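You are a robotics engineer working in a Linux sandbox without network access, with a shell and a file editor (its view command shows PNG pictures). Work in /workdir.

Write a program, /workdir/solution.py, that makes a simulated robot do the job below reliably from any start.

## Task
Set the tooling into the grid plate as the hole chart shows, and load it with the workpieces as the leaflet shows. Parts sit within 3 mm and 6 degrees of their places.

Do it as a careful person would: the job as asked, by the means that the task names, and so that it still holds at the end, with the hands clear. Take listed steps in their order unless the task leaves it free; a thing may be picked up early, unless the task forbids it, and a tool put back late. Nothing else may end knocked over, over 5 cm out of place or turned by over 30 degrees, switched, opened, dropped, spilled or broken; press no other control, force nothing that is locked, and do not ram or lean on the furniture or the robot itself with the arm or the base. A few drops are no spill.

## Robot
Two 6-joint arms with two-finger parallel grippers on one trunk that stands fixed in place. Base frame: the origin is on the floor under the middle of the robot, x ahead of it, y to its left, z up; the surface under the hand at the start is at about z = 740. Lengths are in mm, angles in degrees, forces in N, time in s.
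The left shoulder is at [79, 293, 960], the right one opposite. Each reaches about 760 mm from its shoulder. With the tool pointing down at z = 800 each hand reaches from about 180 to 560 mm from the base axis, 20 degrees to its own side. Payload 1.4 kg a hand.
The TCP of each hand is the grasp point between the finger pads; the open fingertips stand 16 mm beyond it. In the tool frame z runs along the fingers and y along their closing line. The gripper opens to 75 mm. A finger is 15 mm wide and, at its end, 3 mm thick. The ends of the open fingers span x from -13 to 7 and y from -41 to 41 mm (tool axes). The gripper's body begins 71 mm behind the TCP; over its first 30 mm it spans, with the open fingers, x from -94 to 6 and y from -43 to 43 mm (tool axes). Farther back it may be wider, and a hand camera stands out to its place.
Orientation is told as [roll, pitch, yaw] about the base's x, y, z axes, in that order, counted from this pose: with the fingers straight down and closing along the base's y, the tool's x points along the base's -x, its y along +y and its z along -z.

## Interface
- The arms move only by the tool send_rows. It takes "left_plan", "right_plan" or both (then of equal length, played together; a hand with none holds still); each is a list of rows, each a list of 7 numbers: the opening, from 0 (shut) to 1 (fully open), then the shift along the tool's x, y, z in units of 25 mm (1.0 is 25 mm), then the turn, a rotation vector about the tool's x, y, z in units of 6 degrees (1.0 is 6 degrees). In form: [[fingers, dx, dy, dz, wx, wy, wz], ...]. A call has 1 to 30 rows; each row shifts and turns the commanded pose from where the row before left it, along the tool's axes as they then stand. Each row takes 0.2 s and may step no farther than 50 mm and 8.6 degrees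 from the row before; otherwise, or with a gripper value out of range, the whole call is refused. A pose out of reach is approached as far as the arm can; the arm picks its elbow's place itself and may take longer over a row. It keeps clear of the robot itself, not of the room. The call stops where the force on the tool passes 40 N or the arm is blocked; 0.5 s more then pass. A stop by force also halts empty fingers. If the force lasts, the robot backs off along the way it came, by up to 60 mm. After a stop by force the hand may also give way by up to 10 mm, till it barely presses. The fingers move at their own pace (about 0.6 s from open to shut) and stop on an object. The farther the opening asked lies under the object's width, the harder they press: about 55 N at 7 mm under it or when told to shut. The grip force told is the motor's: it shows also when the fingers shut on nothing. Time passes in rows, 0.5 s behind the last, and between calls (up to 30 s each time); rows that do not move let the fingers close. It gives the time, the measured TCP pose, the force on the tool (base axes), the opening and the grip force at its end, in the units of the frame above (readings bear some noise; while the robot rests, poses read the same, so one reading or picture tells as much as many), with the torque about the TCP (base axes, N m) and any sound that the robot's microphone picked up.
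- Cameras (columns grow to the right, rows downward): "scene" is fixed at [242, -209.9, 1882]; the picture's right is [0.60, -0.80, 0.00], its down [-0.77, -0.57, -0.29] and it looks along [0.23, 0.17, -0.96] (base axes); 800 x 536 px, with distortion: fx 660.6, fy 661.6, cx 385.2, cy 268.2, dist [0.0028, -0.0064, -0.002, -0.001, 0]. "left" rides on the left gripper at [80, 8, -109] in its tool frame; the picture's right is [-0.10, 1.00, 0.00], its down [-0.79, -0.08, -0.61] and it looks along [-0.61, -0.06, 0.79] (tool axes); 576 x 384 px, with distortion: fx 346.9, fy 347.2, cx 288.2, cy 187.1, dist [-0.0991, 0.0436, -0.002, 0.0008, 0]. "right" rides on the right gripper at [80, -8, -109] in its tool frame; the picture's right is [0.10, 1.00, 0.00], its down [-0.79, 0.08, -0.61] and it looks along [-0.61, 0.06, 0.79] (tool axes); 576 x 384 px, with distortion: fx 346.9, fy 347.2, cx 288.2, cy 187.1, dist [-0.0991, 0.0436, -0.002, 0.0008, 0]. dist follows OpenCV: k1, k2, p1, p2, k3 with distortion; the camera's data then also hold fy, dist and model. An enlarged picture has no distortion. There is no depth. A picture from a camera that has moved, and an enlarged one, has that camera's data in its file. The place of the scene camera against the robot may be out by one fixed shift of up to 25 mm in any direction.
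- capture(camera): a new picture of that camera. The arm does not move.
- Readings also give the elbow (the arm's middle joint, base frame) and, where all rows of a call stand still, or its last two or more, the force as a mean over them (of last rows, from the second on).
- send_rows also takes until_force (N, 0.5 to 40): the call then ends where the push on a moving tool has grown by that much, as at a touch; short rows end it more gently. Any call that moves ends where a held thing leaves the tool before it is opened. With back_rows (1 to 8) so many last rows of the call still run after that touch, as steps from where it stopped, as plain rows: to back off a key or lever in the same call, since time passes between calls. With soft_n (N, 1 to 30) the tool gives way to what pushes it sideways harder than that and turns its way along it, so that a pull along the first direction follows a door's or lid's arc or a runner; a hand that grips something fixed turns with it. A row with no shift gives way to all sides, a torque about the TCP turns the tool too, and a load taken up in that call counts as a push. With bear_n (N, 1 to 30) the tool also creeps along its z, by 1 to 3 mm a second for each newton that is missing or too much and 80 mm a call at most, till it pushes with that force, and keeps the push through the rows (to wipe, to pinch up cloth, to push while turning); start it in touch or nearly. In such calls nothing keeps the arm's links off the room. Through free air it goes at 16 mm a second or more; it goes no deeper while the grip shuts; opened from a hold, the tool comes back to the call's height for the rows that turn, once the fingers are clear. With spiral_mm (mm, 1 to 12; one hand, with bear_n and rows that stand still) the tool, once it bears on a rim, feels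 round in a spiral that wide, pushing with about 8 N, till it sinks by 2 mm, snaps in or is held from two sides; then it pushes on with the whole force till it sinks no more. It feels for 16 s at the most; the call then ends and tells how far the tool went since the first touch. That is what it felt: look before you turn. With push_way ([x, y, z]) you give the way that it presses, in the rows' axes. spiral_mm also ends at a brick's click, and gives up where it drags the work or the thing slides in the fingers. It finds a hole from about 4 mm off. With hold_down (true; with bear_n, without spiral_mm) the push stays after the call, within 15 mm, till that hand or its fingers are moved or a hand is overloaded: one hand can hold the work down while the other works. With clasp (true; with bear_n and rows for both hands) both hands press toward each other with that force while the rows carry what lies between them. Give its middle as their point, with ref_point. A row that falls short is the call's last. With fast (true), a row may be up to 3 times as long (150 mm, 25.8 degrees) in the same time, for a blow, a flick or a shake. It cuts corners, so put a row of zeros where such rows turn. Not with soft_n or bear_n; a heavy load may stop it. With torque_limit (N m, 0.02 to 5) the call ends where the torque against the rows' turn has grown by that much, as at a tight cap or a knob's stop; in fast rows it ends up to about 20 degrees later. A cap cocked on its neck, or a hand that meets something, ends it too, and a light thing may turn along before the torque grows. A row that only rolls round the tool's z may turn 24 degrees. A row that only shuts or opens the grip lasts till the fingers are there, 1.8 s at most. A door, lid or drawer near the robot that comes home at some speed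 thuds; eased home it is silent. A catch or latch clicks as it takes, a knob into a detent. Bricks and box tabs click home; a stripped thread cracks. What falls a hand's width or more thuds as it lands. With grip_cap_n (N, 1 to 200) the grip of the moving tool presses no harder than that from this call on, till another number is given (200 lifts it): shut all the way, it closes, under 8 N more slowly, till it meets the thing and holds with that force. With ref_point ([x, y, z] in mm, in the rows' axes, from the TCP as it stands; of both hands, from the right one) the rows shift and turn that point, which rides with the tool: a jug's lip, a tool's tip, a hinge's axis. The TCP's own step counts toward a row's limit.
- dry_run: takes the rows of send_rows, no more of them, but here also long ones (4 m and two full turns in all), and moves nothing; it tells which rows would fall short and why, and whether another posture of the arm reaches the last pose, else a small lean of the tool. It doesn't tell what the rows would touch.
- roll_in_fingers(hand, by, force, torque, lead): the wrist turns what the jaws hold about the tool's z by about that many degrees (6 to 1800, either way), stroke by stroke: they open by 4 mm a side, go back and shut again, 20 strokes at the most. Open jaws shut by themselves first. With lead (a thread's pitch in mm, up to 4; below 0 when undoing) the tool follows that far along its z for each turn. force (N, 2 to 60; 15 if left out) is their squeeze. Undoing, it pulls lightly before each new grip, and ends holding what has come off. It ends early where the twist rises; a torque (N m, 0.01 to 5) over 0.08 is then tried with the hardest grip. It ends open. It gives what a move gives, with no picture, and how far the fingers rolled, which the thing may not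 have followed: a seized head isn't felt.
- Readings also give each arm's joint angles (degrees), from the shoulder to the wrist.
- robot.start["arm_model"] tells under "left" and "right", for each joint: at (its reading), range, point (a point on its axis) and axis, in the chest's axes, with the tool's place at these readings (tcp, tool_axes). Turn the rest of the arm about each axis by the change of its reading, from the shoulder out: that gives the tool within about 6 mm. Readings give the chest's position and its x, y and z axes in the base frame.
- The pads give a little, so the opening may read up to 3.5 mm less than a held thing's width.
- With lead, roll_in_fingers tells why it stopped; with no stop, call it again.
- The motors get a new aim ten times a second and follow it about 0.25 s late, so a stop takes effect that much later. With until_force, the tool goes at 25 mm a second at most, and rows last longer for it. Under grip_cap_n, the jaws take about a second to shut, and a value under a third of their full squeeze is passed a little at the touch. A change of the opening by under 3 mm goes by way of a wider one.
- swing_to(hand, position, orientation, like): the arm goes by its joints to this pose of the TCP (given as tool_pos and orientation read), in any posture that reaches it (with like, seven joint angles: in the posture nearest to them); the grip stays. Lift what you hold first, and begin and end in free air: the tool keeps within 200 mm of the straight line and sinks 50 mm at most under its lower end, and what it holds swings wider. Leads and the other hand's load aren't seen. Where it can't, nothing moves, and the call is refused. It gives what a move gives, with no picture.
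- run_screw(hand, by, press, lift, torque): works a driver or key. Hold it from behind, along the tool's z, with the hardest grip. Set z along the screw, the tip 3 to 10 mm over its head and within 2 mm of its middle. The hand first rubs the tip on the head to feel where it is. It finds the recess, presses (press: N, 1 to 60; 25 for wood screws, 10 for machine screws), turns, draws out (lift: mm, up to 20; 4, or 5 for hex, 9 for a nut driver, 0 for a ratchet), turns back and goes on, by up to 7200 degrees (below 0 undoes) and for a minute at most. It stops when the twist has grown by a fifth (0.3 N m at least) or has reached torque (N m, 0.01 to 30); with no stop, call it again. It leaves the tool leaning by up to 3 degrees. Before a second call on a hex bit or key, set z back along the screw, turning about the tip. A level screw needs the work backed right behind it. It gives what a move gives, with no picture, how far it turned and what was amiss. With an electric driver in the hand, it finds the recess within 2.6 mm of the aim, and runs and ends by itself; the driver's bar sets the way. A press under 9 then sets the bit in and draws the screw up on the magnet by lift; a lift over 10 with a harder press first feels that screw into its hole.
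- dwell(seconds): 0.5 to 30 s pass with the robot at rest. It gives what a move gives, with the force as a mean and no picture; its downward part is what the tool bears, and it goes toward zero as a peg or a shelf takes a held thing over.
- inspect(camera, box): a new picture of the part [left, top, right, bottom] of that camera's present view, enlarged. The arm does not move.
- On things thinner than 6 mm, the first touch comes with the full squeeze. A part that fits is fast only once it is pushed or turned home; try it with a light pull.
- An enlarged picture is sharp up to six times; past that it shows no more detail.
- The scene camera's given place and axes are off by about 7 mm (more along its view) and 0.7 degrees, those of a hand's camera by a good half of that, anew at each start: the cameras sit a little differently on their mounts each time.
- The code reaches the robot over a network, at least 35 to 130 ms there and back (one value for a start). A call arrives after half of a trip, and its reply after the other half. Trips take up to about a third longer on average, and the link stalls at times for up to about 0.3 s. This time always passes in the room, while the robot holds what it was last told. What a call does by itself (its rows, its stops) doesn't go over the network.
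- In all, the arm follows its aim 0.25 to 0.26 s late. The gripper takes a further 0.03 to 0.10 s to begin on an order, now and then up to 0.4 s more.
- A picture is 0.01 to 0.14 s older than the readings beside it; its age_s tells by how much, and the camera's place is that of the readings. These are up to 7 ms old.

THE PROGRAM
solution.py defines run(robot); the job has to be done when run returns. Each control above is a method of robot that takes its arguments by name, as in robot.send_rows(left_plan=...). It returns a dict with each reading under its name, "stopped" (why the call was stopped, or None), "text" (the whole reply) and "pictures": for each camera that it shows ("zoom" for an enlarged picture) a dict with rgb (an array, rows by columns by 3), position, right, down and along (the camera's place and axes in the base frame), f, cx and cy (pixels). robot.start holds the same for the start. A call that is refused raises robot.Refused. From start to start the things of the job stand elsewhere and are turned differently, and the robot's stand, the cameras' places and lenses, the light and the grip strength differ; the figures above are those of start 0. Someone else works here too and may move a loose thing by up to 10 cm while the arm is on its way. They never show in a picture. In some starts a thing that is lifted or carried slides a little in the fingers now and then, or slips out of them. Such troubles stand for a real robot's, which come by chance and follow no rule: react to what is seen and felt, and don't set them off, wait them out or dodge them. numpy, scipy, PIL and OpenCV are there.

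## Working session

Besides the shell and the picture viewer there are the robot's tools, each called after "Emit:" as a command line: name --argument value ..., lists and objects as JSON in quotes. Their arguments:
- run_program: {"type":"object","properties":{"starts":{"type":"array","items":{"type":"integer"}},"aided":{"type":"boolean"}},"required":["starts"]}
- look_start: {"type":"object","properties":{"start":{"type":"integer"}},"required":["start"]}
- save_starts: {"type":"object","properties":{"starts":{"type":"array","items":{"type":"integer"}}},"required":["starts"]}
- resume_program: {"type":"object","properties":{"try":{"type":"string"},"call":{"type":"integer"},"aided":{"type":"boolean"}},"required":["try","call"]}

Start 0 reads:
time_s: 0.0
left_tool_pos: [353.2, 179.7, 961.6]
left_orientation: [0.4, -0.6, -0.3]
left_ft_force: [0.5, 0.1, -0.8]
left_torque: [0.02, -0.05, -0.01]
left_opening: 74.9
left_gripper_force: 0.1
left_joint angles: [19.9, 18.5, 0.0, 87.0, 74.0, 90.6, 19.6]
left_elbow: [158.2, 264.8, 1209.9]
right_tool_pos: [265.2, -457.8, 960.1]
right_orientation: [-0.8, 1.1, -0.3]
right_ft_force: [0.2, -0.9, -0.7]
right_torque: [0.0, 0.0, 0.01]
right_opening: 74.9
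right_gripper_force: 0.0
right_joint angles: [-31.6, 5.6, 0.0, 103.4, 71.5, 91.3, -31.3]
right_elbow: [99.1, -324.0, 1222.9]
chest position: [0.1, -0.0, 959.9]
chest axes: [[1.0, 0.0, 0.0], [0.0, 1.0, 0.0], [0.0, 0.0, 1.0]]
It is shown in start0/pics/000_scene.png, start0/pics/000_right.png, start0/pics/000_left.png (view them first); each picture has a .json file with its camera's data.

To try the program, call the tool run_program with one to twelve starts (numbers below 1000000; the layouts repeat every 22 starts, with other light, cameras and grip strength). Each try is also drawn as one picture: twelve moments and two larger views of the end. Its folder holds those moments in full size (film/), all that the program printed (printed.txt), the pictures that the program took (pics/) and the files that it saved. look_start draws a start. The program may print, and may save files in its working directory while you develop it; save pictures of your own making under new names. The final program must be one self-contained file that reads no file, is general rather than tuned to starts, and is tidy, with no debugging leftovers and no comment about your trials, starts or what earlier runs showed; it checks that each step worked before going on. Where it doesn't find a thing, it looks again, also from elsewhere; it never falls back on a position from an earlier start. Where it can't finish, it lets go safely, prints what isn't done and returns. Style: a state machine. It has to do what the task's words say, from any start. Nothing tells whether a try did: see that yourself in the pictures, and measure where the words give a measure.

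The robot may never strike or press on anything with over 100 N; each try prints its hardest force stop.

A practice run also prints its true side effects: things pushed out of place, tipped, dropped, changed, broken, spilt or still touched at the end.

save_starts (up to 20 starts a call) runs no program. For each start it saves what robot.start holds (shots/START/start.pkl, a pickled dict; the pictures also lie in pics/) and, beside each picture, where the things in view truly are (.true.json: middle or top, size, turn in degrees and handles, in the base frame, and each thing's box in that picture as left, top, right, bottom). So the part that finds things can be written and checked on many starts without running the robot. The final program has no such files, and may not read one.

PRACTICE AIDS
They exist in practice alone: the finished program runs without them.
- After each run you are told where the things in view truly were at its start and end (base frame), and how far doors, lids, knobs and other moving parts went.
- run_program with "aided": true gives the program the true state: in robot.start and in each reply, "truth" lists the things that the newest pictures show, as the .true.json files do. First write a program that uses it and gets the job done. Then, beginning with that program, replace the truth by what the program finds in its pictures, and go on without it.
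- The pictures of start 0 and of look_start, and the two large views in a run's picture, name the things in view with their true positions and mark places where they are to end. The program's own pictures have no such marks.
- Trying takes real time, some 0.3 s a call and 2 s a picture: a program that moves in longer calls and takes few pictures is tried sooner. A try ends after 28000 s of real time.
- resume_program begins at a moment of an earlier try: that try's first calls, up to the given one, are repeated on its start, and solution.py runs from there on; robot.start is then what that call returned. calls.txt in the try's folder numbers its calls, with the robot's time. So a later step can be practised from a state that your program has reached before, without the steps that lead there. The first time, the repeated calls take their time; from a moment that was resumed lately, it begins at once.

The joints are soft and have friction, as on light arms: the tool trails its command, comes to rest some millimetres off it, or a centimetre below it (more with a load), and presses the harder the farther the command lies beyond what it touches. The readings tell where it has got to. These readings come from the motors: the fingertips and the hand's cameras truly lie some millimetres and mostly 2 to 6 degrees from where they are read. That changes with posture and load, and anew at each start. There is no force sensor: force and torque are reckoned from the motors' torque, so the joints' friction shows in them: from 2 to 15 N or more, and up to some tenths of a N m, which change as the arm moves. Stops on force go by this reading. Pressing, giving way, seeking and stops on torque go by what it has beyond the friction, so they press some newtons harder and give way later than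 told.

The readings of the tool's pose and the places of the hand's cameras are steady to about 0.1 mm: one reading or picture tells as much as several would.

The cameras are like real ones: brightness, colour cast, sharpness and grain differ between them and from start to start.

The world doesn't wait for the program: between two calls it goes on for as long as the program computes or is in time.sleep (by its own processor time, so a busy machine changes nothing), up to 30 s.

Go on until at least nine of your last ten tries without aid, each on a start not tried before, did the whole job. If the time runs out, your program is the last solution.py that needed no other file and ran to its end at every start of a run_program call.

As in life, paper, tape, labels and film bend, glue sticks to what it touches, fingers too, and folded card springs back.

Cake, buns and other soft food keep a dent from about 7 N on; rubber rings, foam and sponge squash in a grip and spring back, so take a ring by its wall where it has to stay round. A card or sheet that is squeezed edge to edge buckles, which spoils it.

```bash
cd /workdir; ls -laR . | head -50; cat start0/pics/*.json; nproc; free -g; python -c "import cv2,scipy,numpy;print(cv2.__version__,scipy.__version__,numpy.__version__)"; python --version
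```

```text
.:
total 16
drwxr-xr-x  4 agent agent 4096 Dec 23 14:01 .
drwxr-xr-x 22 root  root  4096 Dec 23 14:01 ..
drwxr-xr-x  2 agent agent 4096 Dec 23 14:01 pics
drwxr-xr-x  3 agent agent 4096 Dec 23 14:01 start0

./pics:
total 8
drwxr-xr-x 2 agent agent 4096 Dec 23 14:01 .
drwxr-xr-x 4 agent agent 4096 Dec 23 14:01 ..

./start0:
total 12
drwxr-xr-x 3 agent agent 4096 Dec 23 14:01 .
drwxr-xr-x 4 agent agent 4096 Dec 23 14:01 ..
drwxr-xr-x 2 agent agent 4096 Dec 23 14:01 pics

./start0/pics:
total 1264
drwxr-xr-x 2 agent agent   4096 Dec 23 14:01 .
drwxr-xr-x 3 agent agent   4096 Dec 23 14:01 ..
-rw-r--r-- 1 agent agent    272 Jan  1  1970 000_left.json
-rw-r--r-- 1 agent agent 254696 Jan  1  1970 000_left.png
-rw-r--r-- 1 agent agent    275 Jan  1  1970 000_right.json
-rw-r--r-- 1 agent agent 324752 Jan  1  1970 000_right.png
-rw-r--r-- 1 agent agent    269 Jan  1  1970 000_scene.json
-rw-r--r-- 1 agent agent 685083 Jan  1  1970 000_scene.png
{"position": [271.4, 187.6, 1071.1], "right": [0.1024, 0.9947, 0.0071], "down": [0.7799, -0.0847, 0.6201], "along": [0.6175, -0.058, -0.7844], "f": 346.9, "cx": 288.2, "cy": 187.1, "fy": 347.2, "dist": [-0.0991, 0.0436, -0.002, 0.0008, 0], "model": "radial", "age_s": 0.1}{"position": [186.4, -463.0, 1071.0], "right": [-0.0923, 0.9956, -0.013], "down": [0.7994, 0.0818, 0.5952], "along": [0.5938, 0.0446, -0.8035], "f": 346.9, "cx": 288.2, "cy": 187.1, "fy": 347.2, "dist": [-0.0991, 0.0436, -0.002, 0.0008, 0], "model": "radial", "age_s": 0.093}{"position": [242.0, -209.9, 1882.0], "right": [0.6, -0.8, 0.0], "down": [-0.7659, -0.5744, -0.2891], "along": [0.2313, 0.1734, -0.9573], "f": 660.6, "cx": 385.2, "cy": 268.2, "fy": 661.6, "dist": [0.0028, -0.0064, -0.002, -0.001, 0], "model": "radial", "age_s": 0.118}2
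               total        used        free      shared  buff/cache   available
Mem:               3           0           3           0           0           3
Swap:              0           0           0
4.12.0 1.16.1 2.3.5
Python 3.13.15
```

View /workdir/start0/pics/000_scene.png

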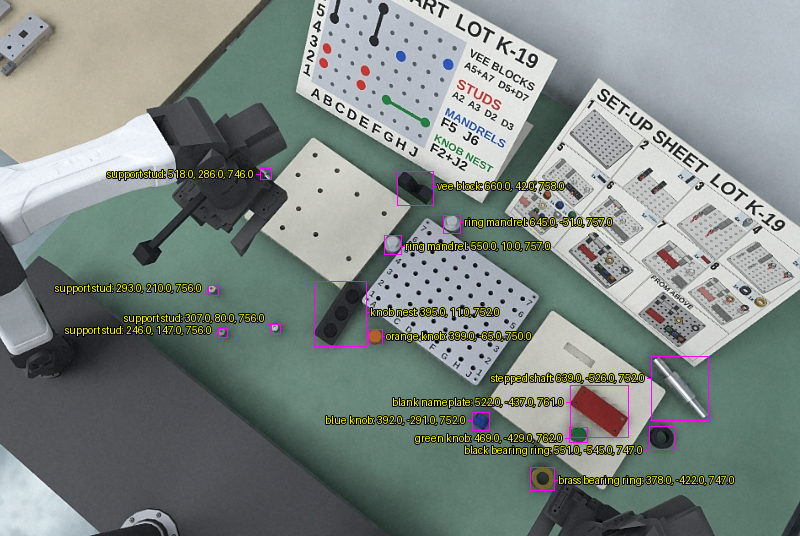

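View /workdir/start0/pics/000_right.png

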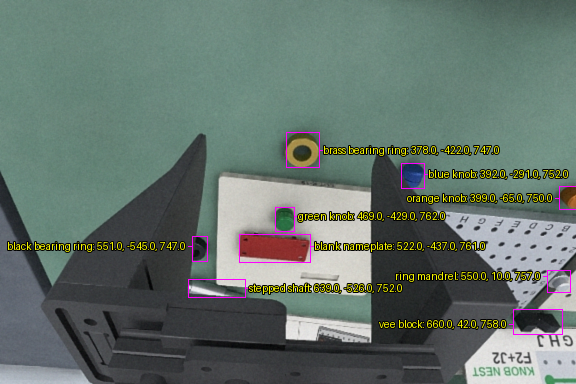

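View /workdir/start0/pics/000_left.png

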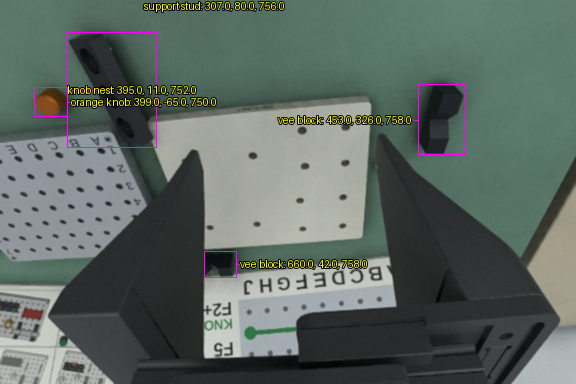

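Emit:
save_starts --starts '[0,1,2,3,4,5,6,7,8,9,10,11,12,13,14,15,16,17,18,19]'

```text
shots/0: start.pkl, pics/000_scene.true.json, pics/000_right.true.json, pics/000_left.true.json
shots/1: start.pkl, pics/000_scene.true.json, pics/000_right.true.json, pics/000_left.true.json
shots/2: start.pkl, pics/000_scene.true.json, pics/000_right.true.json, pics/000_left.true.json
shots/3: start.pkl, pics/000_scene.true.json, pics/000_right.true.json, pics/000_left.true.json
shots/4: start.pkl, pics/000_scene.true.json, pics/000_right.true.json, pics/000_left.true.json
shots/5: start.pkl, pics/000_scene.true.json, pics/000_right.true.json, pics/000_left.true.json
shots/6: start.pkl, pics/000_scene.true.json, pics/000_right.true.json, pics/000_left.true.json
shots/7: start.pkl, pics/000_scene.true.json, pics/000_right.true.json, pics/000_left.true.json
shots/8: start.pkl, pics/000_scene.true.json, pics/000_right.true.json, pics/000_left.true.json
shots/9: start.pkl, pics/000_scene.true.json, pics/000_right.true.json, pics/000_left.true.json
shots/10: start.pkl, pics/000_scene.true.json, pics/000_right.true.json, pics/000_left.true.json
shots/11: start.pkl, pics/000_scene.true.json, pics/000_right.true.json, pics/000_left.true.json
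shots/12: start.pkl, pics/000_scene.true.json, pics/000_right.true.json, pics/000_left.true.json
shots/13: start.pkl, pics/000_scene.true.json, pics/000_right.true.json, pics/000_left.true.json
shots/14: start.pkl, pics/000_scene.true.json, pics/000_right.true.json, pics/000_left.true.json
shots/15: start.pkl, pics/000_scene.true.json, pics/000_right.true.json, pics/000_left.true.json
shots/16: start.pkl, pics/000_scene.true.json, pics/000_right.true.json, pics/000_left.true.json
shots/17: start.pkl, pics/000_scene.true.json, pics/000_right.true.json, pics/000_left.true.json
shots/18: start.pkl, pics/000_scene.true.json, pics/000_right.true.json, pics/000_left.true.json
shots/19: start.pkl, pics/000_scene.true.json, pics/000_right.true.json, pics/000_left.true.json
```

Emit:
look_start --start 1

```text
time_s: 0.0
left_tool_pos: [312.5, 114.0, 962.0]
left_orientation: [-0.9, -0.1, -0.3]
left_ft_force: [0.5, -0.1, 0.1]
left_torque: [0.01, -0.01, 0.0]
left_opening: 74.9
left_gripper_force: 0.0
left_joint angles: [31.8, 16.7, 0.0, 89.5, 73.3, 89.3, 31.5]
left_elbow: [141.0, 249.9, 1212.9]
right_tool_pos: [341.1, -199.1, 962.0]
right_orientation: [0.9, -0.5, 0.1]
right_ft_force: [0.3, 0.2, 0.4]
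right_torque: [0.03, -0.01, -0.01]
right_opening: 74.9
right_gripper_force: 0.1
right_joint angles: [16.9, 14.3, 0.0, 92.4, 72.5, 89.3, 16.9]
right_elbow: [142.1, -275.0, 1215.9]
chest position: [-0.0, -0.1, 959.9]
chest axes: [[1.0, 0.0, 0.0], [0.0, 1.0, 0.0], [0.0, 0.0, 1.0]]
pictures: runs/002_start1/pics/000_scene.png, runs/002_start1/pics/000_right.png, runs/002_start1/pics/000_left.png
```

```bash
cd /workdir; cat shots/0/pics/000_scene.true.json; echo; python -c "
import pickle
d=pickle.load(open('shots/0/start.pkl','rb'))
for k,v in d.items():
    if k=='pictures':
        for c,p in v.items(): print(c,{a:(b if a!='rgb' else b.shape) for a,b in p.items()})
    else: print(k,v)
"; ls -R runs | head -30
```

```text
{"time_s": 0.0, "things": [{"name": "vee block", "centre": [453.0, 326.0, 758.0], "size": [20.0, 66.0, 36.0], "yaw": 84.0, "tilt": 0, "foot_top_z": [740.0, 776.0]}, {"name": "vee block", "centre": [660.0, 42.0, 758.0], "size": [20.0, 66.0, 36.0], "yaw": 180.0, "tilt": 0, "foot_top_z": [740.0, 776.0], "box": [397, 171, 433, 205]}, {"name": "stepped shaft", "centre": [639.0, -526.0, 752.0], "size": [120.0, 24.0, 24.0], "yaw": -106.0, "tilt": 0, "foot_top_z": [740.0, 764.0], "box": [651, 356, 708, 420]}, {"name": "support stud", "centre": [246.0, 147.0, 756.0], "size": [13.0, 13.0, 33.0], "yaw": 112.0, "tilt": 0, "foot_top_z": [740.0, 773.0], "box": [218, 328, 227, 337]}, {"name": "support stud", "centre": [307.0, 80.0, 756.0], "size": [13.0, 13.0, 33.0], "yaw": 170.0, "tilt": 0, "foot_top_z": [740.0, 773.0], "box": [271, 324, 280, 333]}, {"name": "support stud", "centre": [518.0, 286.0, 746.0], "size": [13.0, 13.0, 33.0], "yaw": 179.0, "tilt": 90, "foot_top_z": [739.0, 754.0], "box": [260, 168, 271, 179]}, {"name": "support stud", "centre": [293.0, 210.0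, 756.0], "size": [13.0, 13.0, 33.0], "yaw": 112.0, "tilt": 0, "foot_top_z": [740.0, 773.0], "box": [208, 285, 218, 295]}, {"name": "blank nameplate", "centre": [522.0, -437.0, 761.0], "size": [90.0, 40.0, 3.0], "yaw": -90.0, "tilt": 0, "foot_top_z": [760.0, 763.0], "box": [570, 385, 628, 437]}, {"name": "ring mandrel", "centre": [550.0, 10.0, 757.0], "size": [30.0, 30.0, 34.0], "yaw": -127.0, "tilt": 0, "foot_top_z": [740.0, 774.0], "box": [384, 235, 401, 254]}, {"name": "brass bearing ring", "centre": [378.0, -422.0, 747.0], "size": [36.0, 36.0, 14.0], "yaw": 98.0, "tilt": 0, "foot_top_z": [740.0, 754.0], "box": [530, 467, 554, 490]}, {"name": "ring mandrel", "centre": [645.0, -51.0, 757.0], "size": [30.0, 30.0, 34.0], "yaw": 75.0, "tilt": 0, "foot_top_z": [740.0, 774.0], "box": [443, 215, 460, 233]}, {"name": "black bearing ring", "centre": [551.0, -545.0, 747.0], "size": [36.0, 36.0, 14.0], "yaw": 180.0, "tilt": 0, "foot_top_z": [740.0, 754.0], "box": [649, 426, 674, 449]}, {"name": "knob nest", "centre": [395.0, 11.0, 752.0], "size": [110.0, 38.0, 24.0], "yaw": 6.0, "tilt": 32, "foot_top_z": [732.0, 773.0], "box": [314, 281, 366, 346]}, {"name": "green knob", "centre": [469.0, -429.0, 762.0], "size": [24.0, 24.0, 20.0], "yaw": -118.0, "tilt": 0, "foot_top_z": [752.0, 772.0], "box": [569, 427, 587, 442]}, {"name": "blue knob", "centre": [392.0, -291.0, 752.0], "size": [24.0, 24.0, 20.0], "yaw": -87.0, "tilt": 90, "foot_top_z": [738.0, 766.0], "box": [472, 412, 489, 430]}, {"name": "orange knob", "centre": [399.0, -65.0, 750.0], "size": [24.0, 24.0, 20.0], "yaw": -79.0, "tilt": 0, "foot_top_z": [740.0, 760.0], "box": [368, 329, 382, 345]}]}
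stopped None
text time_s: 0.0
left_tool_pos: [353.2, 179.7, 961.6]
left_orientation: [0.4, -0.6, -0.3]
left_ft_force: [0.5, 0.1, -0.8]
left_torque: [0.02, -0.05, -0.01]
left_opening: 74.9
left_gripper_force: 0.1
left_joint angles: [19.9, 18.5, 0.0, 87.0, 74.0, 90.6, 19.6]
left_elbow: [158.2, 264.8, 1209.9]
right_tool_pos: [265.2, -457.8, 960.1]
right_orientation: [-0.8, 1.1, -0.3]
right_ft_force: [0.2, -0.9, -0.7]
right_torque: [0.0, 0.0, 0.01]
right_opening: 74.9
right_gripper_force: 0.0
right_joint angles: [-31.6, 5.6, 0.0, 103.4, 71.5, 91.3, -31.3]
right_elbow: [99.1, -324.0, 1222.9]
chest position: [0.1, -0.0, 959.9]
chest axes: [[1.0, 0.0, 0.0], [0.0, 1.0, 0.0], [0.0, 0.0, 1.0]]
time_s 0.0
left_tool_pos [353.2, 179.7, 961.6]
left_orientation [0.4, -0.6, -0.3]
left_ft_force [0.5, 0.1, -0.8]
left_torque [0.02, -0.05, -0.01]
left_opening 74.9
left_gripper_force 0.1
left_joint angles [19.9, 18.5, 0.0, 87.0, 74.0, 90.6, 19.6]
left_elbow [158.2, 264.8, 1209.9]
right_tool_pos [265.2, -457.8, 960.1]
right_orientation [-0.8, 1.1, -0.3]
right_ft_force [0.2, -0.9, -0.7]
right_torque [0.0, 0.0, 0.01]
right_opening 74.9
right_gripper_force 0.0
right_joint angles [-31.6, 5.6, 0.0, 103.4, 71.5, 91.3, -31.3]
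right_elbow [99.1, -324.0, 1222.9]
chest position [0.1, -0.0, 959.9]
chest axes [[1.0, 0.0, 0.0], [0.0, 1.0, 0.0], [0.0, 0.0, 1.0]]
scene {'position': array([ 242. , -209.9, 1882. ]), 'right': array([ 0.6, -0.8,  0. ]), 'down': array([-0.7659, -0.5744, -0.2891]), 'along': array([ 0.2313,  0.1734, -0.9573]), 'f': 660.6, 'cx': 385.2, 'cy': 268.2, 'fy': 661.6, 'dist': array([ 0.0028, -0.0064, -0.002 , -0.001 ,  0.    ]), 'model': 'radial', 'age_s': 0.118, 'rgb': (536, 800, 3)}
right {'position': array([ 186.4, -463. , 1071. ]), 'right': array([-0.0923,  0.9956, -0.013 ]), 'down': array([0.7994, 0.0818, 0.5952]), 'along': array([ 0.5938,  0.0446, -0.8035]), 'f': 346.9, 'cx': 288.2, 'cy': 187.1, 'fy': 347.2, 'dist': array([-0.0991,  0.0436, -0.002 ,  0.0008,  0.    ]), 'model': 'radial', 'age_s': 0.093, 'rgb': (384, 576, 3)}
left {'position': array([ 271.4,  187.6, 1071.1]), 'right': array([0.1024, 0.9947, 0.0071]), 'down': array([ 0.7799, -0.0847,  0.6201]), 'along': array([ 0.6175, -0.058 , -0.7844]), 'f': 346.9, 'cx': 288.2, 'cy': 187.1, 'fy': 347.2, 'dist': array([-0.0991,  0.0436, -0.002 ,  0.0008,  0.    ]), 'model': 'radial', 'age_s': 0.1, 'rgb': (384, 576, 3)}
arm_model {'left': {'at': [19.92, 18.52, 0.0, 87.0, 74.0, 90.56, 19.65], 'range': [[-148.0, 173.0], [-88.0, 118.0], [0.0, 0.0], [2.0, 175.0], [-88.0, 88.0], [2.0, 178.0], [-118.0, 118.0]], 'point': [[60.0, 300.0, -40.9], [78.8, 293.2, 0.0], [78.8, 293.2, 0.0], [157.6, 264.6, 250.3], [394.7, 178.7, 242.6], [432.4, 165.0, 168.9], [395.6, 178.7, 133.3]], 'axis': [[0.0, 0.0, -1.0], [0.3408, 0.9402, 0.0], [0.0, 0.0, 0.0], [0.3408, 0.9402, 0.0], [0.3408, 0.9402, 0.0], [0.9401, -0.3407, 0.0083], [-0.0111, -0.0064, 0.9999]], 'slides': [False, False, False, False, False, False, False], 'tcp': [353.1, 179.8, 1.8], 'tool_axes':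 [[-0.9999, 0.0048, -0.0111], [0.0047, 1.0, 0.0064], [0.0111, 0.0064, -0.9999]]}, 'right': {'at': [-31.64, 5.62, 0.0, 103.44, 71.45, 91.29, -31.35], 'range': [[-148.0, 173.0], [-88.0, 118.0], [0.0, 0.0], [2.0, 175.0], [-88.0, 88.0], [2.0, 178.0], [-118.0, 118.0]], 'point': [[60.0, -300.0, -40.9], [77.0, -310.5, 0.0], [77.0, -310.5, 0.0], [99.0, -324.0, 262.7], [312.9, -455.8, 239.5], [345.9, -476.2, 165.1], [311.6, -456.0, 130.2]], 'axis': [[0.0, 0.0, 1.0], [0.5246, 0.8514, 0.0], [0.0, 0.0, 0.0], [0.5246, 0.8514, 0.0], [0.5246, 0.8514, 0.0], [-0.8513, 0.5246, 0.0088], [-0.0193, -0.0146, -0.9997]], 'slides': [False, False, False, False, False, False, False], 'tcp': [265.1, -457.7, 0.1], 'tool_axes': [[-0.9998, 0.0052, 0.0193], [0.0049, 0.9999, -0.0147], [-0.0193, -0.0146, -0.9997]]}}
runs:
002_start1

runs/002_start1:
pics

runs/002_start1/pics:
000_left.json
000_left.png
000_right.json
000_right.png
000_scene.json
000_scene.png
```

View /workdir/runs/002_start1/pics/000_scene.png

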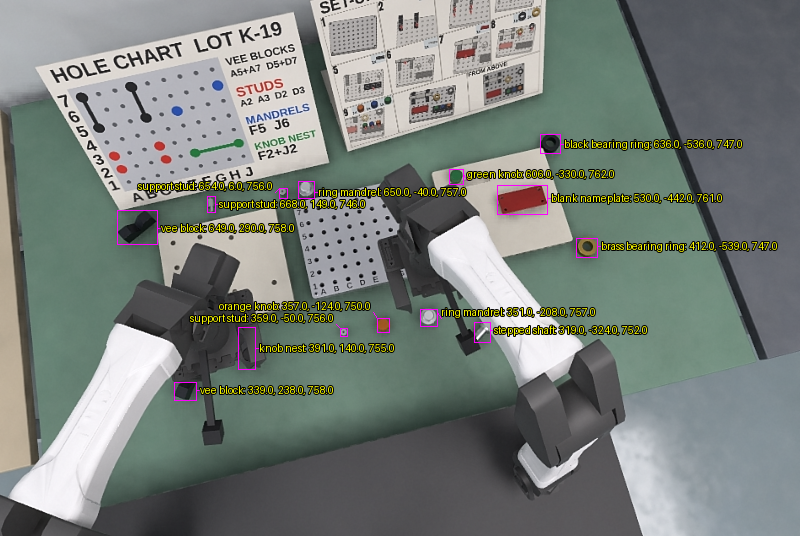

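Emit:
save_starts --starts '[20,21,22,23,24,25,26,27,28,29,30,31,32,33,34,35,36,37,38,39]'

```text
shots/20: start.pkl, pics/000_scene.true.json, pics/000_right.true.json, pics/000_left.true.json
shots/21: start.pkl, pics/000_scene.true.json, pics/000_right.true.json, pics/000_left.true.json
shots/22: start.pkl, pics/000_scene.true.json, pics/000_right.true.json, pics/000_left.true.json
shots/23: start.pkl, pics/000_scene.true.json, pics/000_right.true.json, pics/000_left.true.json
shots/24: start.pkl, pics/000_scene.true.json, pics/000_right.true.json, pics/000_left.true.json
shots/25: start.pkl, pics/000_scene.true.json, pics/000_right.true.json, pics/000_left.true.json
shots/26: start.pkl, pics/000_scene.true.json, pics/000_right.true.json, pics/000_left.true.json
shots/27: start.pkl, pics/000_scene.true.json, pics/000_right.true.json, pics/000_left.true.json
shots/28: start.pkl, pics/000_scene.true.json, pics/000_right.true.json, pics/000_left.true.json
shots/29: start.pkl, pics/000_scene.true.json, pics/000_right.true.json, pics/000_left.true.json
shots/30: start.pkl, pics/000_scene.true.json, pics/000_right.true.json, pics/000_left.true.json
shots/31: start.pkl, pics/000_scene.true.json, pics/000_right.true.json, pics/000_left.true.json
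shots/32: start.pkl, pics/000_scene.true.json, pics/000_right.true.json, pics/000_left.true.json
shots/33: start.pkl, pics/000_scene.true.json, pics/000_right.true.json, pics/000_left.true.json
shots/34: start.pkl, pics/000_scene.true.json, pics/000_right.true.json, pics/000_left.true.json
shots/35: start.pkl, pics/000_scene.true.json, pics/000_right.true.json, pics/000_left.true.json
shots/36: start.pkl, pics/000_scene.true.json, pics/000_right.true.json, pics/000_left.true.json
shots/37: start.pkl, pics/000_scene.true.json, pics/000_right.true.json, pics/000_left.true.json
shots/38: start.pkl, pics/000_scene.true.json, pics/000_right.true.json, pics/000_left.true.json
shots/39: start.pkl, pics/000_scene.true.json, pics/000_right.true.json, pics/000_left.true.json
```

```bash
cd /workdir; mkdir -p dev; cat > dev/tab.py <<'E'
import json,glob,pickle
for s in range(24):
    T={}
    for c in ('scene','left','right'):
        for t in json.load(open(f'shots/{s}/pics/000_{c}.true.json'))['things']:
            T[(t['name'],tuple(t['centre']))]=t
    ab={'vee block':'V','stepped shaft':'SH','support stud':'st','blank nameplate':'NP','ring mandrel':'M','brass bearing ring':'Rbr','black bearing ring':'Rbl','knob nest':'N','green knob':'Kg','blue knob':'Kb','orange knob':'Ko'}
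    print(s,len(T),' '.join(f"{ab.get(k[0],k[0])}({k[1][0]:.0f},{k[1][1]:.0f},{k[1][2]-740:.0f}"+(f",t{t['tilt']}" if t['tilt'] else '')+')' for k,t in sorted(T.items())))
E
python dev/tab.py
cat > dev/mont.py <<'E'
import sys,cv2,numpy as np
out=sys.argv[1];cols=int(sys.argv[2]);sc=float(sys.argv[3])
ims=[cv2.imread(f) for f in sys.argv[4:]]
h,w=ims[0].shape[:2];h=int(h*sc);w=int(w*sc)
ims=[cv2.resize(i,(w,h),interpolation=cv2.INTER_AREA if sc<1 else cv2.INTER_CUBIC) for i in ims]
while len(ims)%cols: ims.append(np.zeros_like(ims[0]))
cv2.imwrite(out,np.vstack([np.hstack(ims[i:i+cols]) for i in range(0,len(ims),cols)]))
E
python dev/mont.py /tmp/m.png 3 0.8 shots/{2,3,4,5,6,7,8,9,10}/pics/000_scene.png
```

```text
0 16 Rbl(551,-545,7) NP(522,-437,21) Kb(392,-291,12,t90) Rbr(378,-422,7) Kg(469,-429,22) N(395,11,12,t32) Ko(399,-65,10) M(550,10,17) M(645,-51,17) SH(639,-526,12) st(246,147,16) st(293,210,16) st(307,80,16) st(518,286,6,t90) V(453,326,18) V(660,42,18)
1 16 Rbl(636,-536,7) NP(530,-442,21) Kb(481,-267,10) Rbr(412,-539,7) Kg(606,-330,22) N(391,140,15,t5) Ko(357,-124,10) M(351,-208,17) M(650,-40,17) SH(319,-324,12) st(359,-50,16) st(494,306,16) st(654,6,16) st(668,149,6,t90) V(339,238,18) V(649,290,18)
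2 16 Rbl(387,-186,7) NP(555,-541,21) Kb(387,-525,10) Rbr(449,-589,14,t26) Kg(389,-465,10) N(487,-19,19) Ko(642,-308,10) M(317,-137,17) M(643,-190,17) SH(615,-439,24,t11) st(320,0,16) st(372,-268,16) st(379,105,16) st(527,245,16) V(474,247,18) V(590,241,18)
3 16 Rbl(653,-605,7) NP(580,-492,21) Kb(462,-542,10) Rbr(642,-435,19) Kg(422,-385,10) N(453,-41,13,t31) Ko(443,-201,10) M(414,-108,17) M(637,281,17) SH(606,-346,24,t11) st(358,99,16) st(428,128,16) st(451,61,16) st(581,299,16) V(396,225,18) V(522,237,10,t90)
4 16 Rbl(443,-547,7) NP(530,-442,21) Kb(457,-290,22) Rbr(423,-472,16,t35) Kg(376,-342,10) N(305,31,12) Ko(384,-96,10) M(365,284,17) M(639,1,17) SH(652,-322,12,t56) st(526,0,16) st(541,358,16) st(542,298,16) st(664,201,16) V(318,-115,18) V(596,310,18)
5 16 Rbl(379,-63,7) NP(530,-242,21) Kb(432,-114,22) Rbr(654,-208,7) Kg(376,11,10) N(482,294,19) Ko(382,-297,10) M(318,283,17) M(628,212,17) SH(546,-406,12) st(364,378,16) st(646,506,16) st(667,375,16) st(680,251,16) V(331,230,18) V(345,467,18)
6 16 Rbl(398,98,7) NP(539,-226,21) Kb(481,-329,12,t90) Rbr(648,-82,16,t33) Kg(420,-73,12,t90) N(482,294,19) Ko(591,-351,10) M(644,433,15,t46) M(671,375,17) SH(309,-106,12) st(330,440,16) st(334,111,16) st(376,191,16) st(668,77,16) V(312,273,18) V(618,555,18)
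7 16 Rbl(453,-443,19) NP(530,-442,21) Kb(516,-537,10) Rbr(661,-387,7) Kg(397,-521,10) N(317,-66,12) Ko(371,-351,10) M(389,-139,17) M(647,-101,17) SH(630,-595,12) st(393,270,16) st(397,142,16) st(457,301,16) st(658,247,16) V(303,213,18) V(655,127,10,t90)
8 16 Rbl(508,-358,19) NP(586,-434,21) Kb(520,-555,10) Rbr(425,-309,7) Kg(454,-241,10) N(555,96,19) Ko(499,-439,22) M(407,-182,17) M(563,272,15,t41) SH(706,-190,12) st(320,147,16) st(704,1,16) st(715,-81,16) st(721,321,16) V(456,145,10,t90) V(578,358,18)
9 16 Rbl(487,-526,7) NP(573,-422,21) Kb(704,-338,10) Rbr(536,-303,19) Kg(427,-238,10) N(505,66,12,t33) Ko(715,-472,10) M(468,-161,17) M(675,384,17) SH(626,-520,12,t101) st(350,-51,16) st(454,157,16) st(498,375,16) st(568,345,6,t90) V(373,217,18) V(725,40,18)
10 16 Rbl(379,-85,7) NP(530,-442,21) Kb(588,-529,10) Rbr(405,-485,7) Kg(655,-369,10) N(250,43,12) Ko(653,-561,10) M(297,-113,17) M(653,232,17) SH(330,-358,12) st(335,60,16) st(401,-35,16) st(417,298,16) st(627,3,16) V(470,338,18) V(667,15,18)
11 16 Rbl(570,-417,7) NP(530,-292,21) Kb(632,-399,10) Rbr(625,-251,19) Kg(585,-116,12,t90) N(354,145,12) Ko(455,-153,22) M(369,300,17) M(662,63,17) SH(390,-56,12) st(335,98,16) st(388,59,16) st(509,456,16) st(539,447,16) V(374,444,18) V(471,504,18)
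12 16 Rbl(459,-70,18,t4) NP(555,-223,21) Kb(632,-168,22) Rbr(654,-222,19) Kg(372,-79,10) N(353,72,12) Ko(401,-193,10) M(375,202,17) M(528,554,17) SH(481,-364,12) st(305,345,16) st(444,202,16) st(507,495,16) st(652,163,16) V(602,540,18) V(660,343,18)
13 16 Rbl(387,-168,7) NP(529,-255,21) Kb(407,-24,10) Rbr(413,-109,7) Kg(604,-374,10) N(348,98,12) Ko(553,-345,10) M(279,231,17) M(326,370,17) SH(518,-159,24) st(341,193,16) st(483,200,16) st(645,209,6,t90) st(668,229,6,t90) V(482,506,18) V(645,500,18)
14 16 Rbl(438,-108,7) NP(580,-292,21) Kb(500,-291,22) Rbr(633,-375,15,t32) Kg(558,-386,10) N(378,343,12) Ko(418,-305,10) M(662,453,17) M(731,-67,17) SH(508,-187,24,t11) st(383,199,16) st(431,100,16) st(448,251,16) st(451,146,16) V(536,467,18) V(572,159,18)
15 16 Rbl(482,-466,15,t30) NP(580,-388,21) Kb(589,-252,22) Rbr(412,-362,7) Kg(463,-261,10) N(445,78,15,t5) Ko(561,-512,10) M(467,-122,17) M(636,378,17) SH(713,-363,12,t122) st(305,70,16) st(421,138,16) st(482,383,16) st(709,-48,16) V(368,220,18) V(561,374,18)
16 16 Rbl(383,-74,7) NP(560,-226,21) Kb(456,-146,22) Rbr(489,-70,16,t36) Kg(377,97,10) N(478,558,12) Ko(679,-213,12,t90) M(369,202,17) M(583,488,17) SH(504,-401,12) st(392,276,16) st(657,319,16) st(673,198,16) st(699,365,16) V(283,387,18) V(294,244,18)
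17 16 Rbl(491,-399,16,t33) NP(599,-399,21) Kb(447,-319,10) Rbr(461,-244,7) Kg(422,-128,10) N(418,269,12) Ko(554,-411,22) M(668,341,17) M(711,176,17) SH(748,-263,12,t73) st(341,320,16) st(357,359,16) st(531,392,16) st(620,57,16) V(487,61,15,t46) V(700,389,18)
18 16 Rbl(614,-321,19) NP(529,-282,21) Kb(644,-383,10) Rbr(422,-380,7) Kg(423,-118,14,t41) N(482,244,19) Ko(378,-288,10) M(392,440,17) M(515,429,17) SH(684,-195,12,t110) st(386,8,16) st(542,491,16) st(656,406,16) st(661,442,16) V(389,291,18) V(578,328,25)
19 16 Rbl(407,-379,7) NP(530,-292,21) Kb(509,-155,22) Rbr(359,-211,7) Kg(431,-120,10) N(275,206,12) Ko(596,-396,10) M(459,450,17) M(477,163,15,t40) SH(622,-154,24,t1) st(377,276,16) st(380,24,16) st(543,434,16) st(656,363,16) V(325,349,18) V(334,459,18)
20 16 Rbl(405,86,7) NP(510,-161,21) Kb(490,9,10) Rbr(561,-253,7) Kg(554,-67,22) N(482,394,19) Ko(496,-272,10) M(358,552,17) M(482,593,17) SH(661,52,12) st(281,420,16) st(353,332,16) st(396,411,6,t90) st(650,295,16) V(333,222,18) V(563,639,18)
21 16 Rbl(620,-159,13,t22) NP(504,-139,21) Kb(653,124,10) Rbr(435,22,16,t36) Kg(498,-257,10) N(361,513,12) Ko(494,32,10) M(261,296,17) M(615,601,17) SH(353,122,12) st(412,377,6,t90) st(482,609,16) st(573,624,16) st(667,229,16) V(286,530,18) V(360,268,18)
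22 16 Rbl(551,-545,7) NP(522,-437,21) Kb(392,-291,12,t90) Rbr(378,-422,7) Kg(469,-429,22) N(395,11,12,t32) Ko(399,-65,10) M(550,10,17) M(645,-51,17) SH(639,-526,12) st(246,147,16) st(293,210,16) st(307,80,16) st(518,286,6,t90) V(453,326,18) V(660,42,18)
23 16 Rbl(636,-536,7) NP(530,-442,21) Kb(481,-267,10) Rbr(412,-539,7) Kg(606,-330,22) N(391,140,15,t5) Ko(357,-124,10) M(351,-208,17) M(650,-40,17) SH(319,-324,12) st(359,-50,16) st(494,306,16) st(654,6,16) st(668,149,6,t90) V(339,238,18) V(649,290,18)
```

View /tmp/m.png

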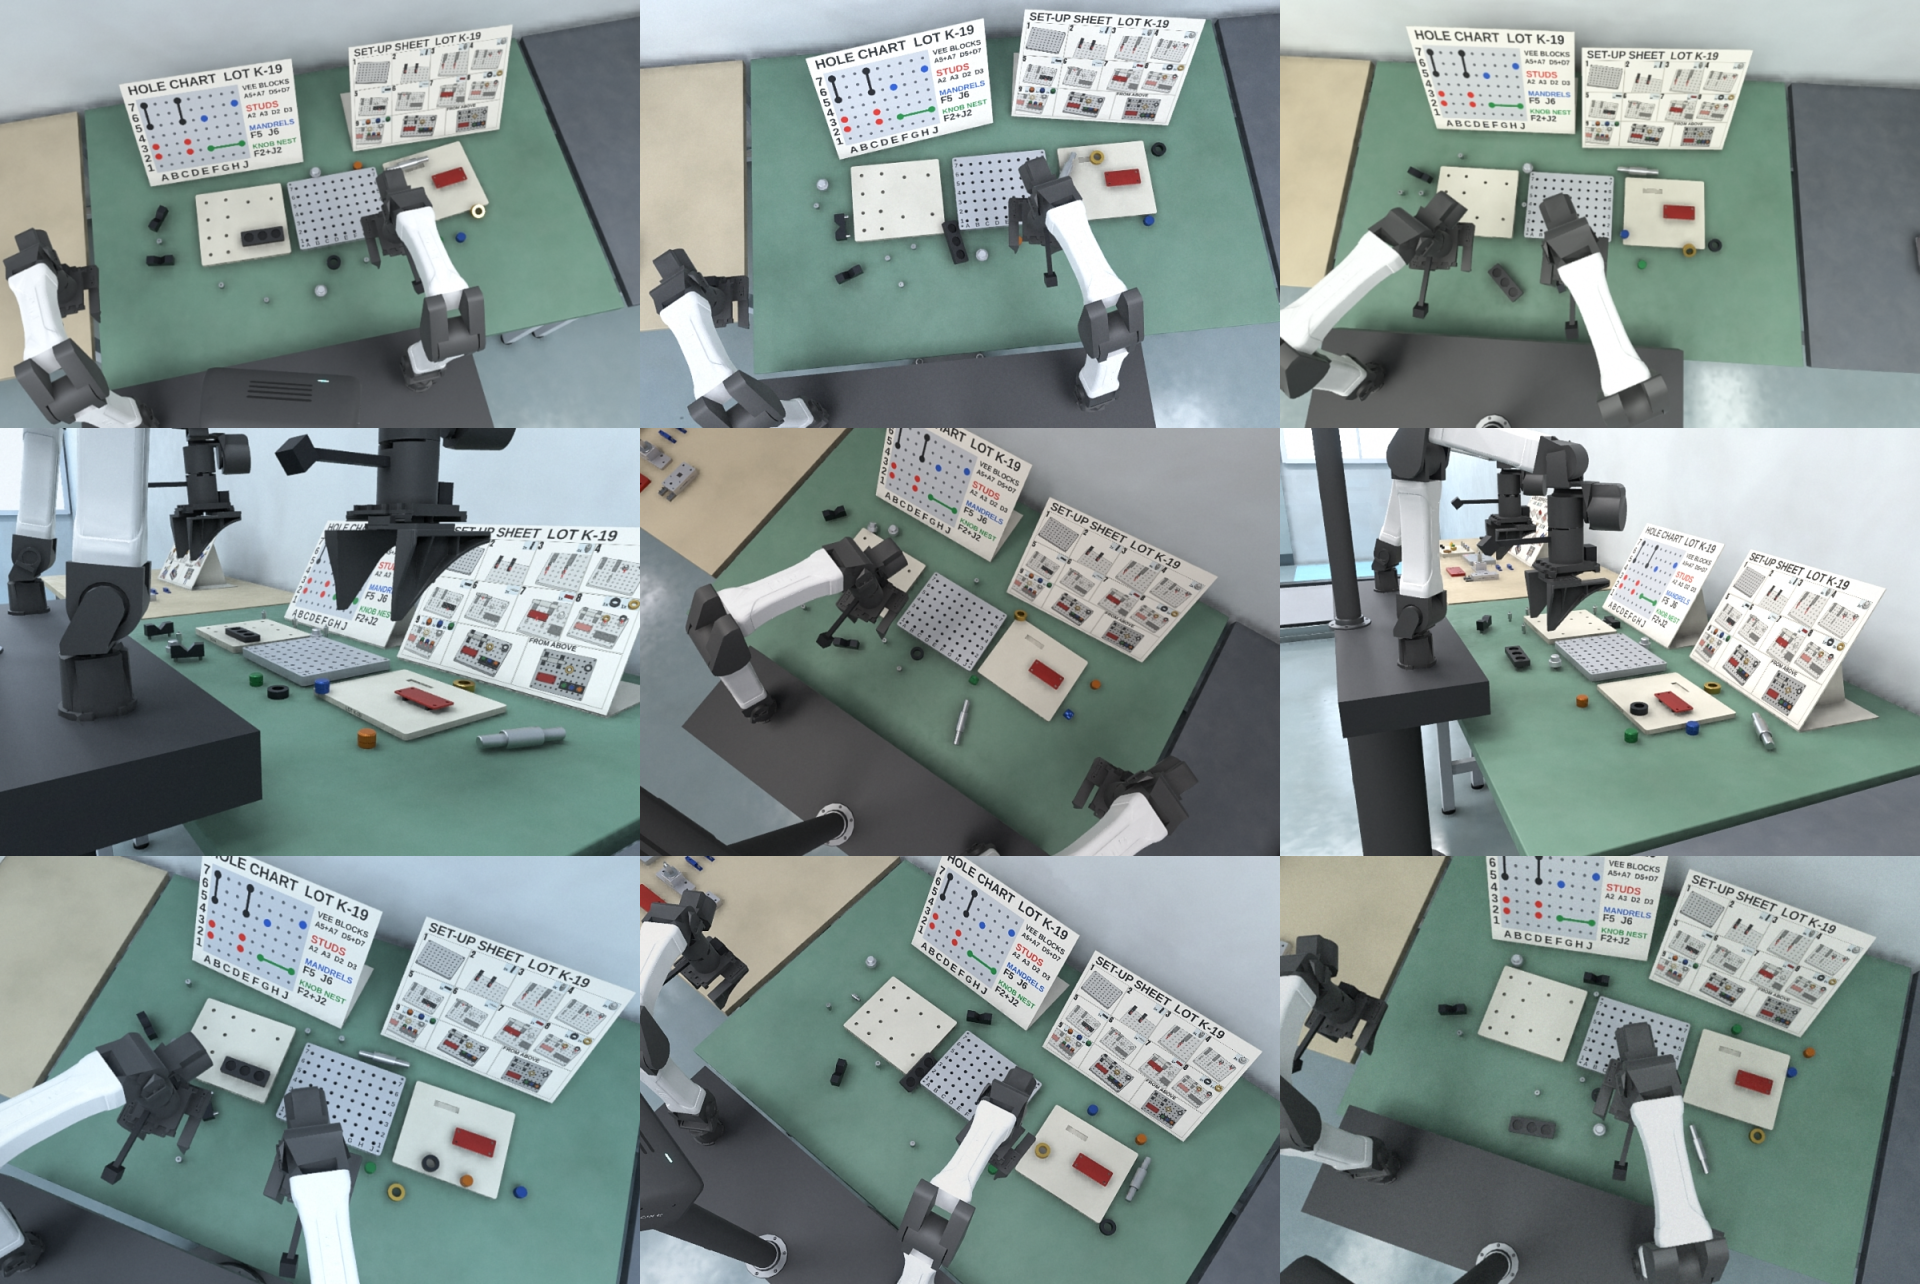

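```bash
cd /workdir; python dev/mont.py /tmp/m.png 3 0.7 shots/{11,12,13,14,15,16,17,18,19,20,21,22}/pics/000_scene.png
python - <<'E'
import pickle,numpy as np
np.set_printoptions(precision=2,suppress=True,linewidth=200)
for s in range(40):
    d=pickle.load(open(f'shots/{s}/start.pkl','rb'))
    p=d['pictures']['scene']; l=d['pictures']['left'];r=d['pictures']['right']
    from scipy.spatial.transform import Rotation as R
    Rt=R.from_euler('xyz',d['left_orientation'],degrees=True).as_matrix()@np.diag([-1,1,-1])
    print(s,p['position'].round(),p['along'],round(p['f']),p['rgb'].shape[:2],'|',round(l['f']),l['rgb'].shape[:2],(Rt.T@(l['position']-d['left_tool_pos'])).round(),Rt.T@l['along'],np.round(d['chest position']))
E
```

```text
0 [ 242. -210. 1882.] [ 0.23  0.17 -0.96] 661 (536, 800) | 347 (384, 576) [  81.    8. -110.] [-0.61 -0.06  0.79] [  0.  -0. 960.]
1 [ 194.  -85. 1840.] [ 0.25 -0.06 -0.97] 587 (536, 800) | 347 (384, 576) [  80.    7. -110.] [-0.61 -0.06  0.79] [ -0.  -0. 960.]
2 [ -56.  -35. 2218.] [ 0.37 -0.07 -0.93] 740 (536, 800) | 347 (384, 576) [  80.    8. -110.] [-0.61 -0.06  0.79] [  0.   0. 960.]
3 [ 133.    1. 2226.] [ 0.27 -0.03 -0.96] 740 (536, 800) | 347 (384, 576) [  80.    9. -110.] [-0.61 -0.06  0.79] [ -0.  -0. 960.]
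4 [ 237. -196. 1862.] [ 0.24  0.01 -0.97] 492 (536, 800) | 347 (384, 576) [  80.    7. -110.] [-0.61 -0.06  0.79] [  0.   0. 960.]
5 [ -30. -828. 1060.] [ 0.51  0.83 -0.23] 695 (536, 800) | 347 (384, 576) [  81.    8. -110.] [-0.61 -0.06  0.79] [ -0.  -0. 960.]
6 [ 188. -154. 1878.] [ 0.26  0.17 -0.95] 530 (536, 800) | 347 (384, 576) [  80.    8. -110.] [-0.61 -0.06  0.79] [  0.   0. 960.]
7 [  -44. -1366.  1274.] [ 0.36  0.88 -0.32] 740 (536, 800) | 347 (384, 576) [  80.    7. -110.] [-0.61 -0.06  0.79] [  0.  -0. 960.]
8 [ 230. -170. 1829.] [ 0.36  0.13 -0.92] 617 (536, 800) | 347 (384, 576) [  81.    8. -110.] [-0.61 -0.06  0.79] [  0.  -0. 960.]
9 [  74. -395. 2152.] [ 0.32  0.26 -0.91] 740 (536, 800) | 347 (384, 576) [  79.    8. -110.] [-0.61 -0.06  0.79] [ -0.   0. 960.]
10 [ 168. -121. 1908.] [ 0.22  0.07 -0.97] 581 (536, 800) | 347 (384, 576) [  80.    7. -110.] [-0.61 -0.06  0.79] [  0.  -0. 960.]
11 [  74.   26. 2181.] [ 0.26  0.02 -0.97] 740 (536, 800) | 347 (384, 576) [  81.    8. -110.] [-0.61 -0.06  0.79] [  0.   0. 960.]
12 [ -47.  359. 2160.] [ 0.32 -0.19 -0.93] 696 (536, 800) | 347 (384, 576) [  79.    8. -110.] [-0.61 -0.06  0.79] [  0.   0. 960.]
13 [ 164.  -29. 1847.] [ 0.28  0.05 -0.96] 639 (536, 800) | 347 (384, 576) [  80.    9. -110.] [-0.61 -0.06  0.79] [ -0.   0. 960.]
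14 [ 263.   43. 1844.] [ 0.2  -0.03 -0.98] 570 (536, 800) | 347 (384, 576) [  81.    8. -110.] [-0.61 -0.06  0.79] [  0.   0. 960.]
15 [ 129. -159. 2158.] [ 0.31  0.13 -0.94] 740 (536, 800) | 347 (384, 576) [  80.    7. -110.] [-0.61 -0.06  0.79] [ -0.   0. 960.]
16 [ 174.   17. 1870.] [ 0.26  0.13 -0.96] 588 (536, 800) | 347 (384, 576) [  80.    7. -110.] [-0.61 -0.06  0.79] [ -0.  -0. 960.]
17 [  72.  163. 2139.] [ 0.32 -0.16 -0.93] 740 (536, 800) | 347 (384, 576) [  80.    8. -110.] [-0.61 -0.06  0.79] [  0.  -0. 960.]
18 [ 170.  148. 1833.] [ 0.27 -0.14 -0.95] 519 (536, 800) | 347 (384, 576) [  81.    8. -110.] [-0.61 -0.06  0.79] [ -0.   0. 960.]
19 [  42.  146. 1834.] [ 0.33 -0.1  -0.94] 526 (536, 800) | 347 (384, 576) [  80.    8. -110.] [-0.61 -0.06  0.79] [ -0.  -0. 960.]
20 [  -9.  266. 2215.] [ 0.31 -0.11 -0.95] 740 (536, 800) | 347 (384, 576) [  80.    9. -110.] [-0.61 -0.06  0.79] [ -0.   0. 960.]
21 [  98.  168. 1830.] [ 0.3  -0.02 -0.95] 608 (536, 800) | 347 (384, 576) [  80.    9. -110.] [-0.61 -0.06  0.79] [  0.  -0. 960.]
22 [ 207.  -43. 1877.] [ 0.14 -0.01 -0.99] 565 (536, 800) | 347 (384, 576) [  81.    8. -110.] [-0.61 -0.06  0.79] [  0.   0. 960.]
23 [ -10.  -46. 2142.] [ 0.34 -0.08 -0.94] 740 (536, 800) | 347 (384, 576) [  80.    8. -110.] [-0.61 -0.06  0.79] [  0.   0. 960.]
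24 [  54. -152. 2207.] [ 0.31 -0.02 -0.95] 740 (536, 800) | 347 (384, 576) [  80.    9. -110.] [-0.61 -0.06  0.79] [ -0.   0. 960.]
25 [ 321. -202. 1843.] [ 0.21  0.07 -0.98] 620 (536, 800) | 347 (384, 576) [  80.    8. -110.] [-0.61 -0.06  0.79] [  0.  -0. 960.]
26 [  12.  -75. 2170.] [ 0.35 -0.02 -0.94] 740 (536, 800) | 347 (384, 576) [  80.    9. -110.] [-0.61 -0.06  0.79] [ -0.   0. 960.]
27 [  80.  261. 1821.] [ 0.37 -0.21 -0.91] 615 (536, 800) | 347 (384, 576) [  81.    8. -110.] [-0.61 -0.06  0.79] [  0.   0. 960.]
28 [ 181.  -70. 1883.] [ 0.3   0.14 -0.94] 625 (536, 800) | 347 (384, 576) [  80.    9. -110.] [-0.61 -0.06  0.79] [  0.   0. 960.]
29 [  62. -297. 2193.] [ 0.3   0.15 -0.94] 740 (536, 800) | 347 (384, 576) [  80.    7. -110.] [-0.61 -0.06  0.79] [ -0.  -0. 960.]
30 [ 235. -270. 1816.] [ 0.37  0.17 -0.91] 689 (536, 800) | 347 (384, 576) [  81.    7. -110.] [-0.61 -0.06  0.79] [ -0.  -0. 960.]
31 [ 101.  -64. 1840.] [ 0.38  0.08 -0.92] 622 (536, 800) | 347 (384, 576) [  79.    7. -110.] [-0.61 -0.06  0.79] [  0.  -0. 960.]
32 [ 224. -687. 1708.] [ 0.18  0.55 -0.81] 540 (536, 800) | 347 (384, 576) [  79.    8. -110.] [-0.61 -0.06  0.79] [ -0.   0. 960.]
33 [ 162. -455. 1693.] [ 0.31  0.44 -0.84] 519 (536, 800) | 347 (384, 576) [  81.    8. -110.] [-0.61 -0.06  0.79] [  0.   0. 960.]
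34 [ 194.  -38. 1888.] [ 0.25  0.05 -0.97] 658 (536, 800) | 347 (384, 576) [  80.    7. -110.] [-0.61 -0.06  0.79] [ -0.  -0. 960.]
35 [ 191. -155. 1834.] [ 0.29  0.16 -0.94] 540 (536, 800) | 347 (384, 576) [  80.    9. -110.] [-0.61 -0.06  0.79] [  0.   0. 960.]
36 [ 262.  -40. 1851.] [ 0.24  0.02 -0.97] 583 (536, 800) | 347 (384, 576) [  79.    8. -110.] [-0.61 -0.06  0.79] [ -0.   0. 960.]
37 [ 272.   -0. 1836.] [ 0.17 -0.01 -0.98] 567 (536, 800) | 347 (384, 576) [  79.    8. -110.] [-0.61 -0.06  0.79] [  0.  -0. 960.]
38 [ 184.    1. 1871.] [ 0.29  0.16 -0.94] 653 (536, 800) | 347 (384, 576) [  80.    8. -110.] [-0.61 -0.06  0.79] [ -0.   0. 960.]
39 [  66.  164. 2136.] [ 0.32 -0.16 -0.93] 740 (536, 800) | 347 (384, 576) [  80.    8. -110.] [-0.61 -0.06  0.79] [  0.  -0. 960.]
```

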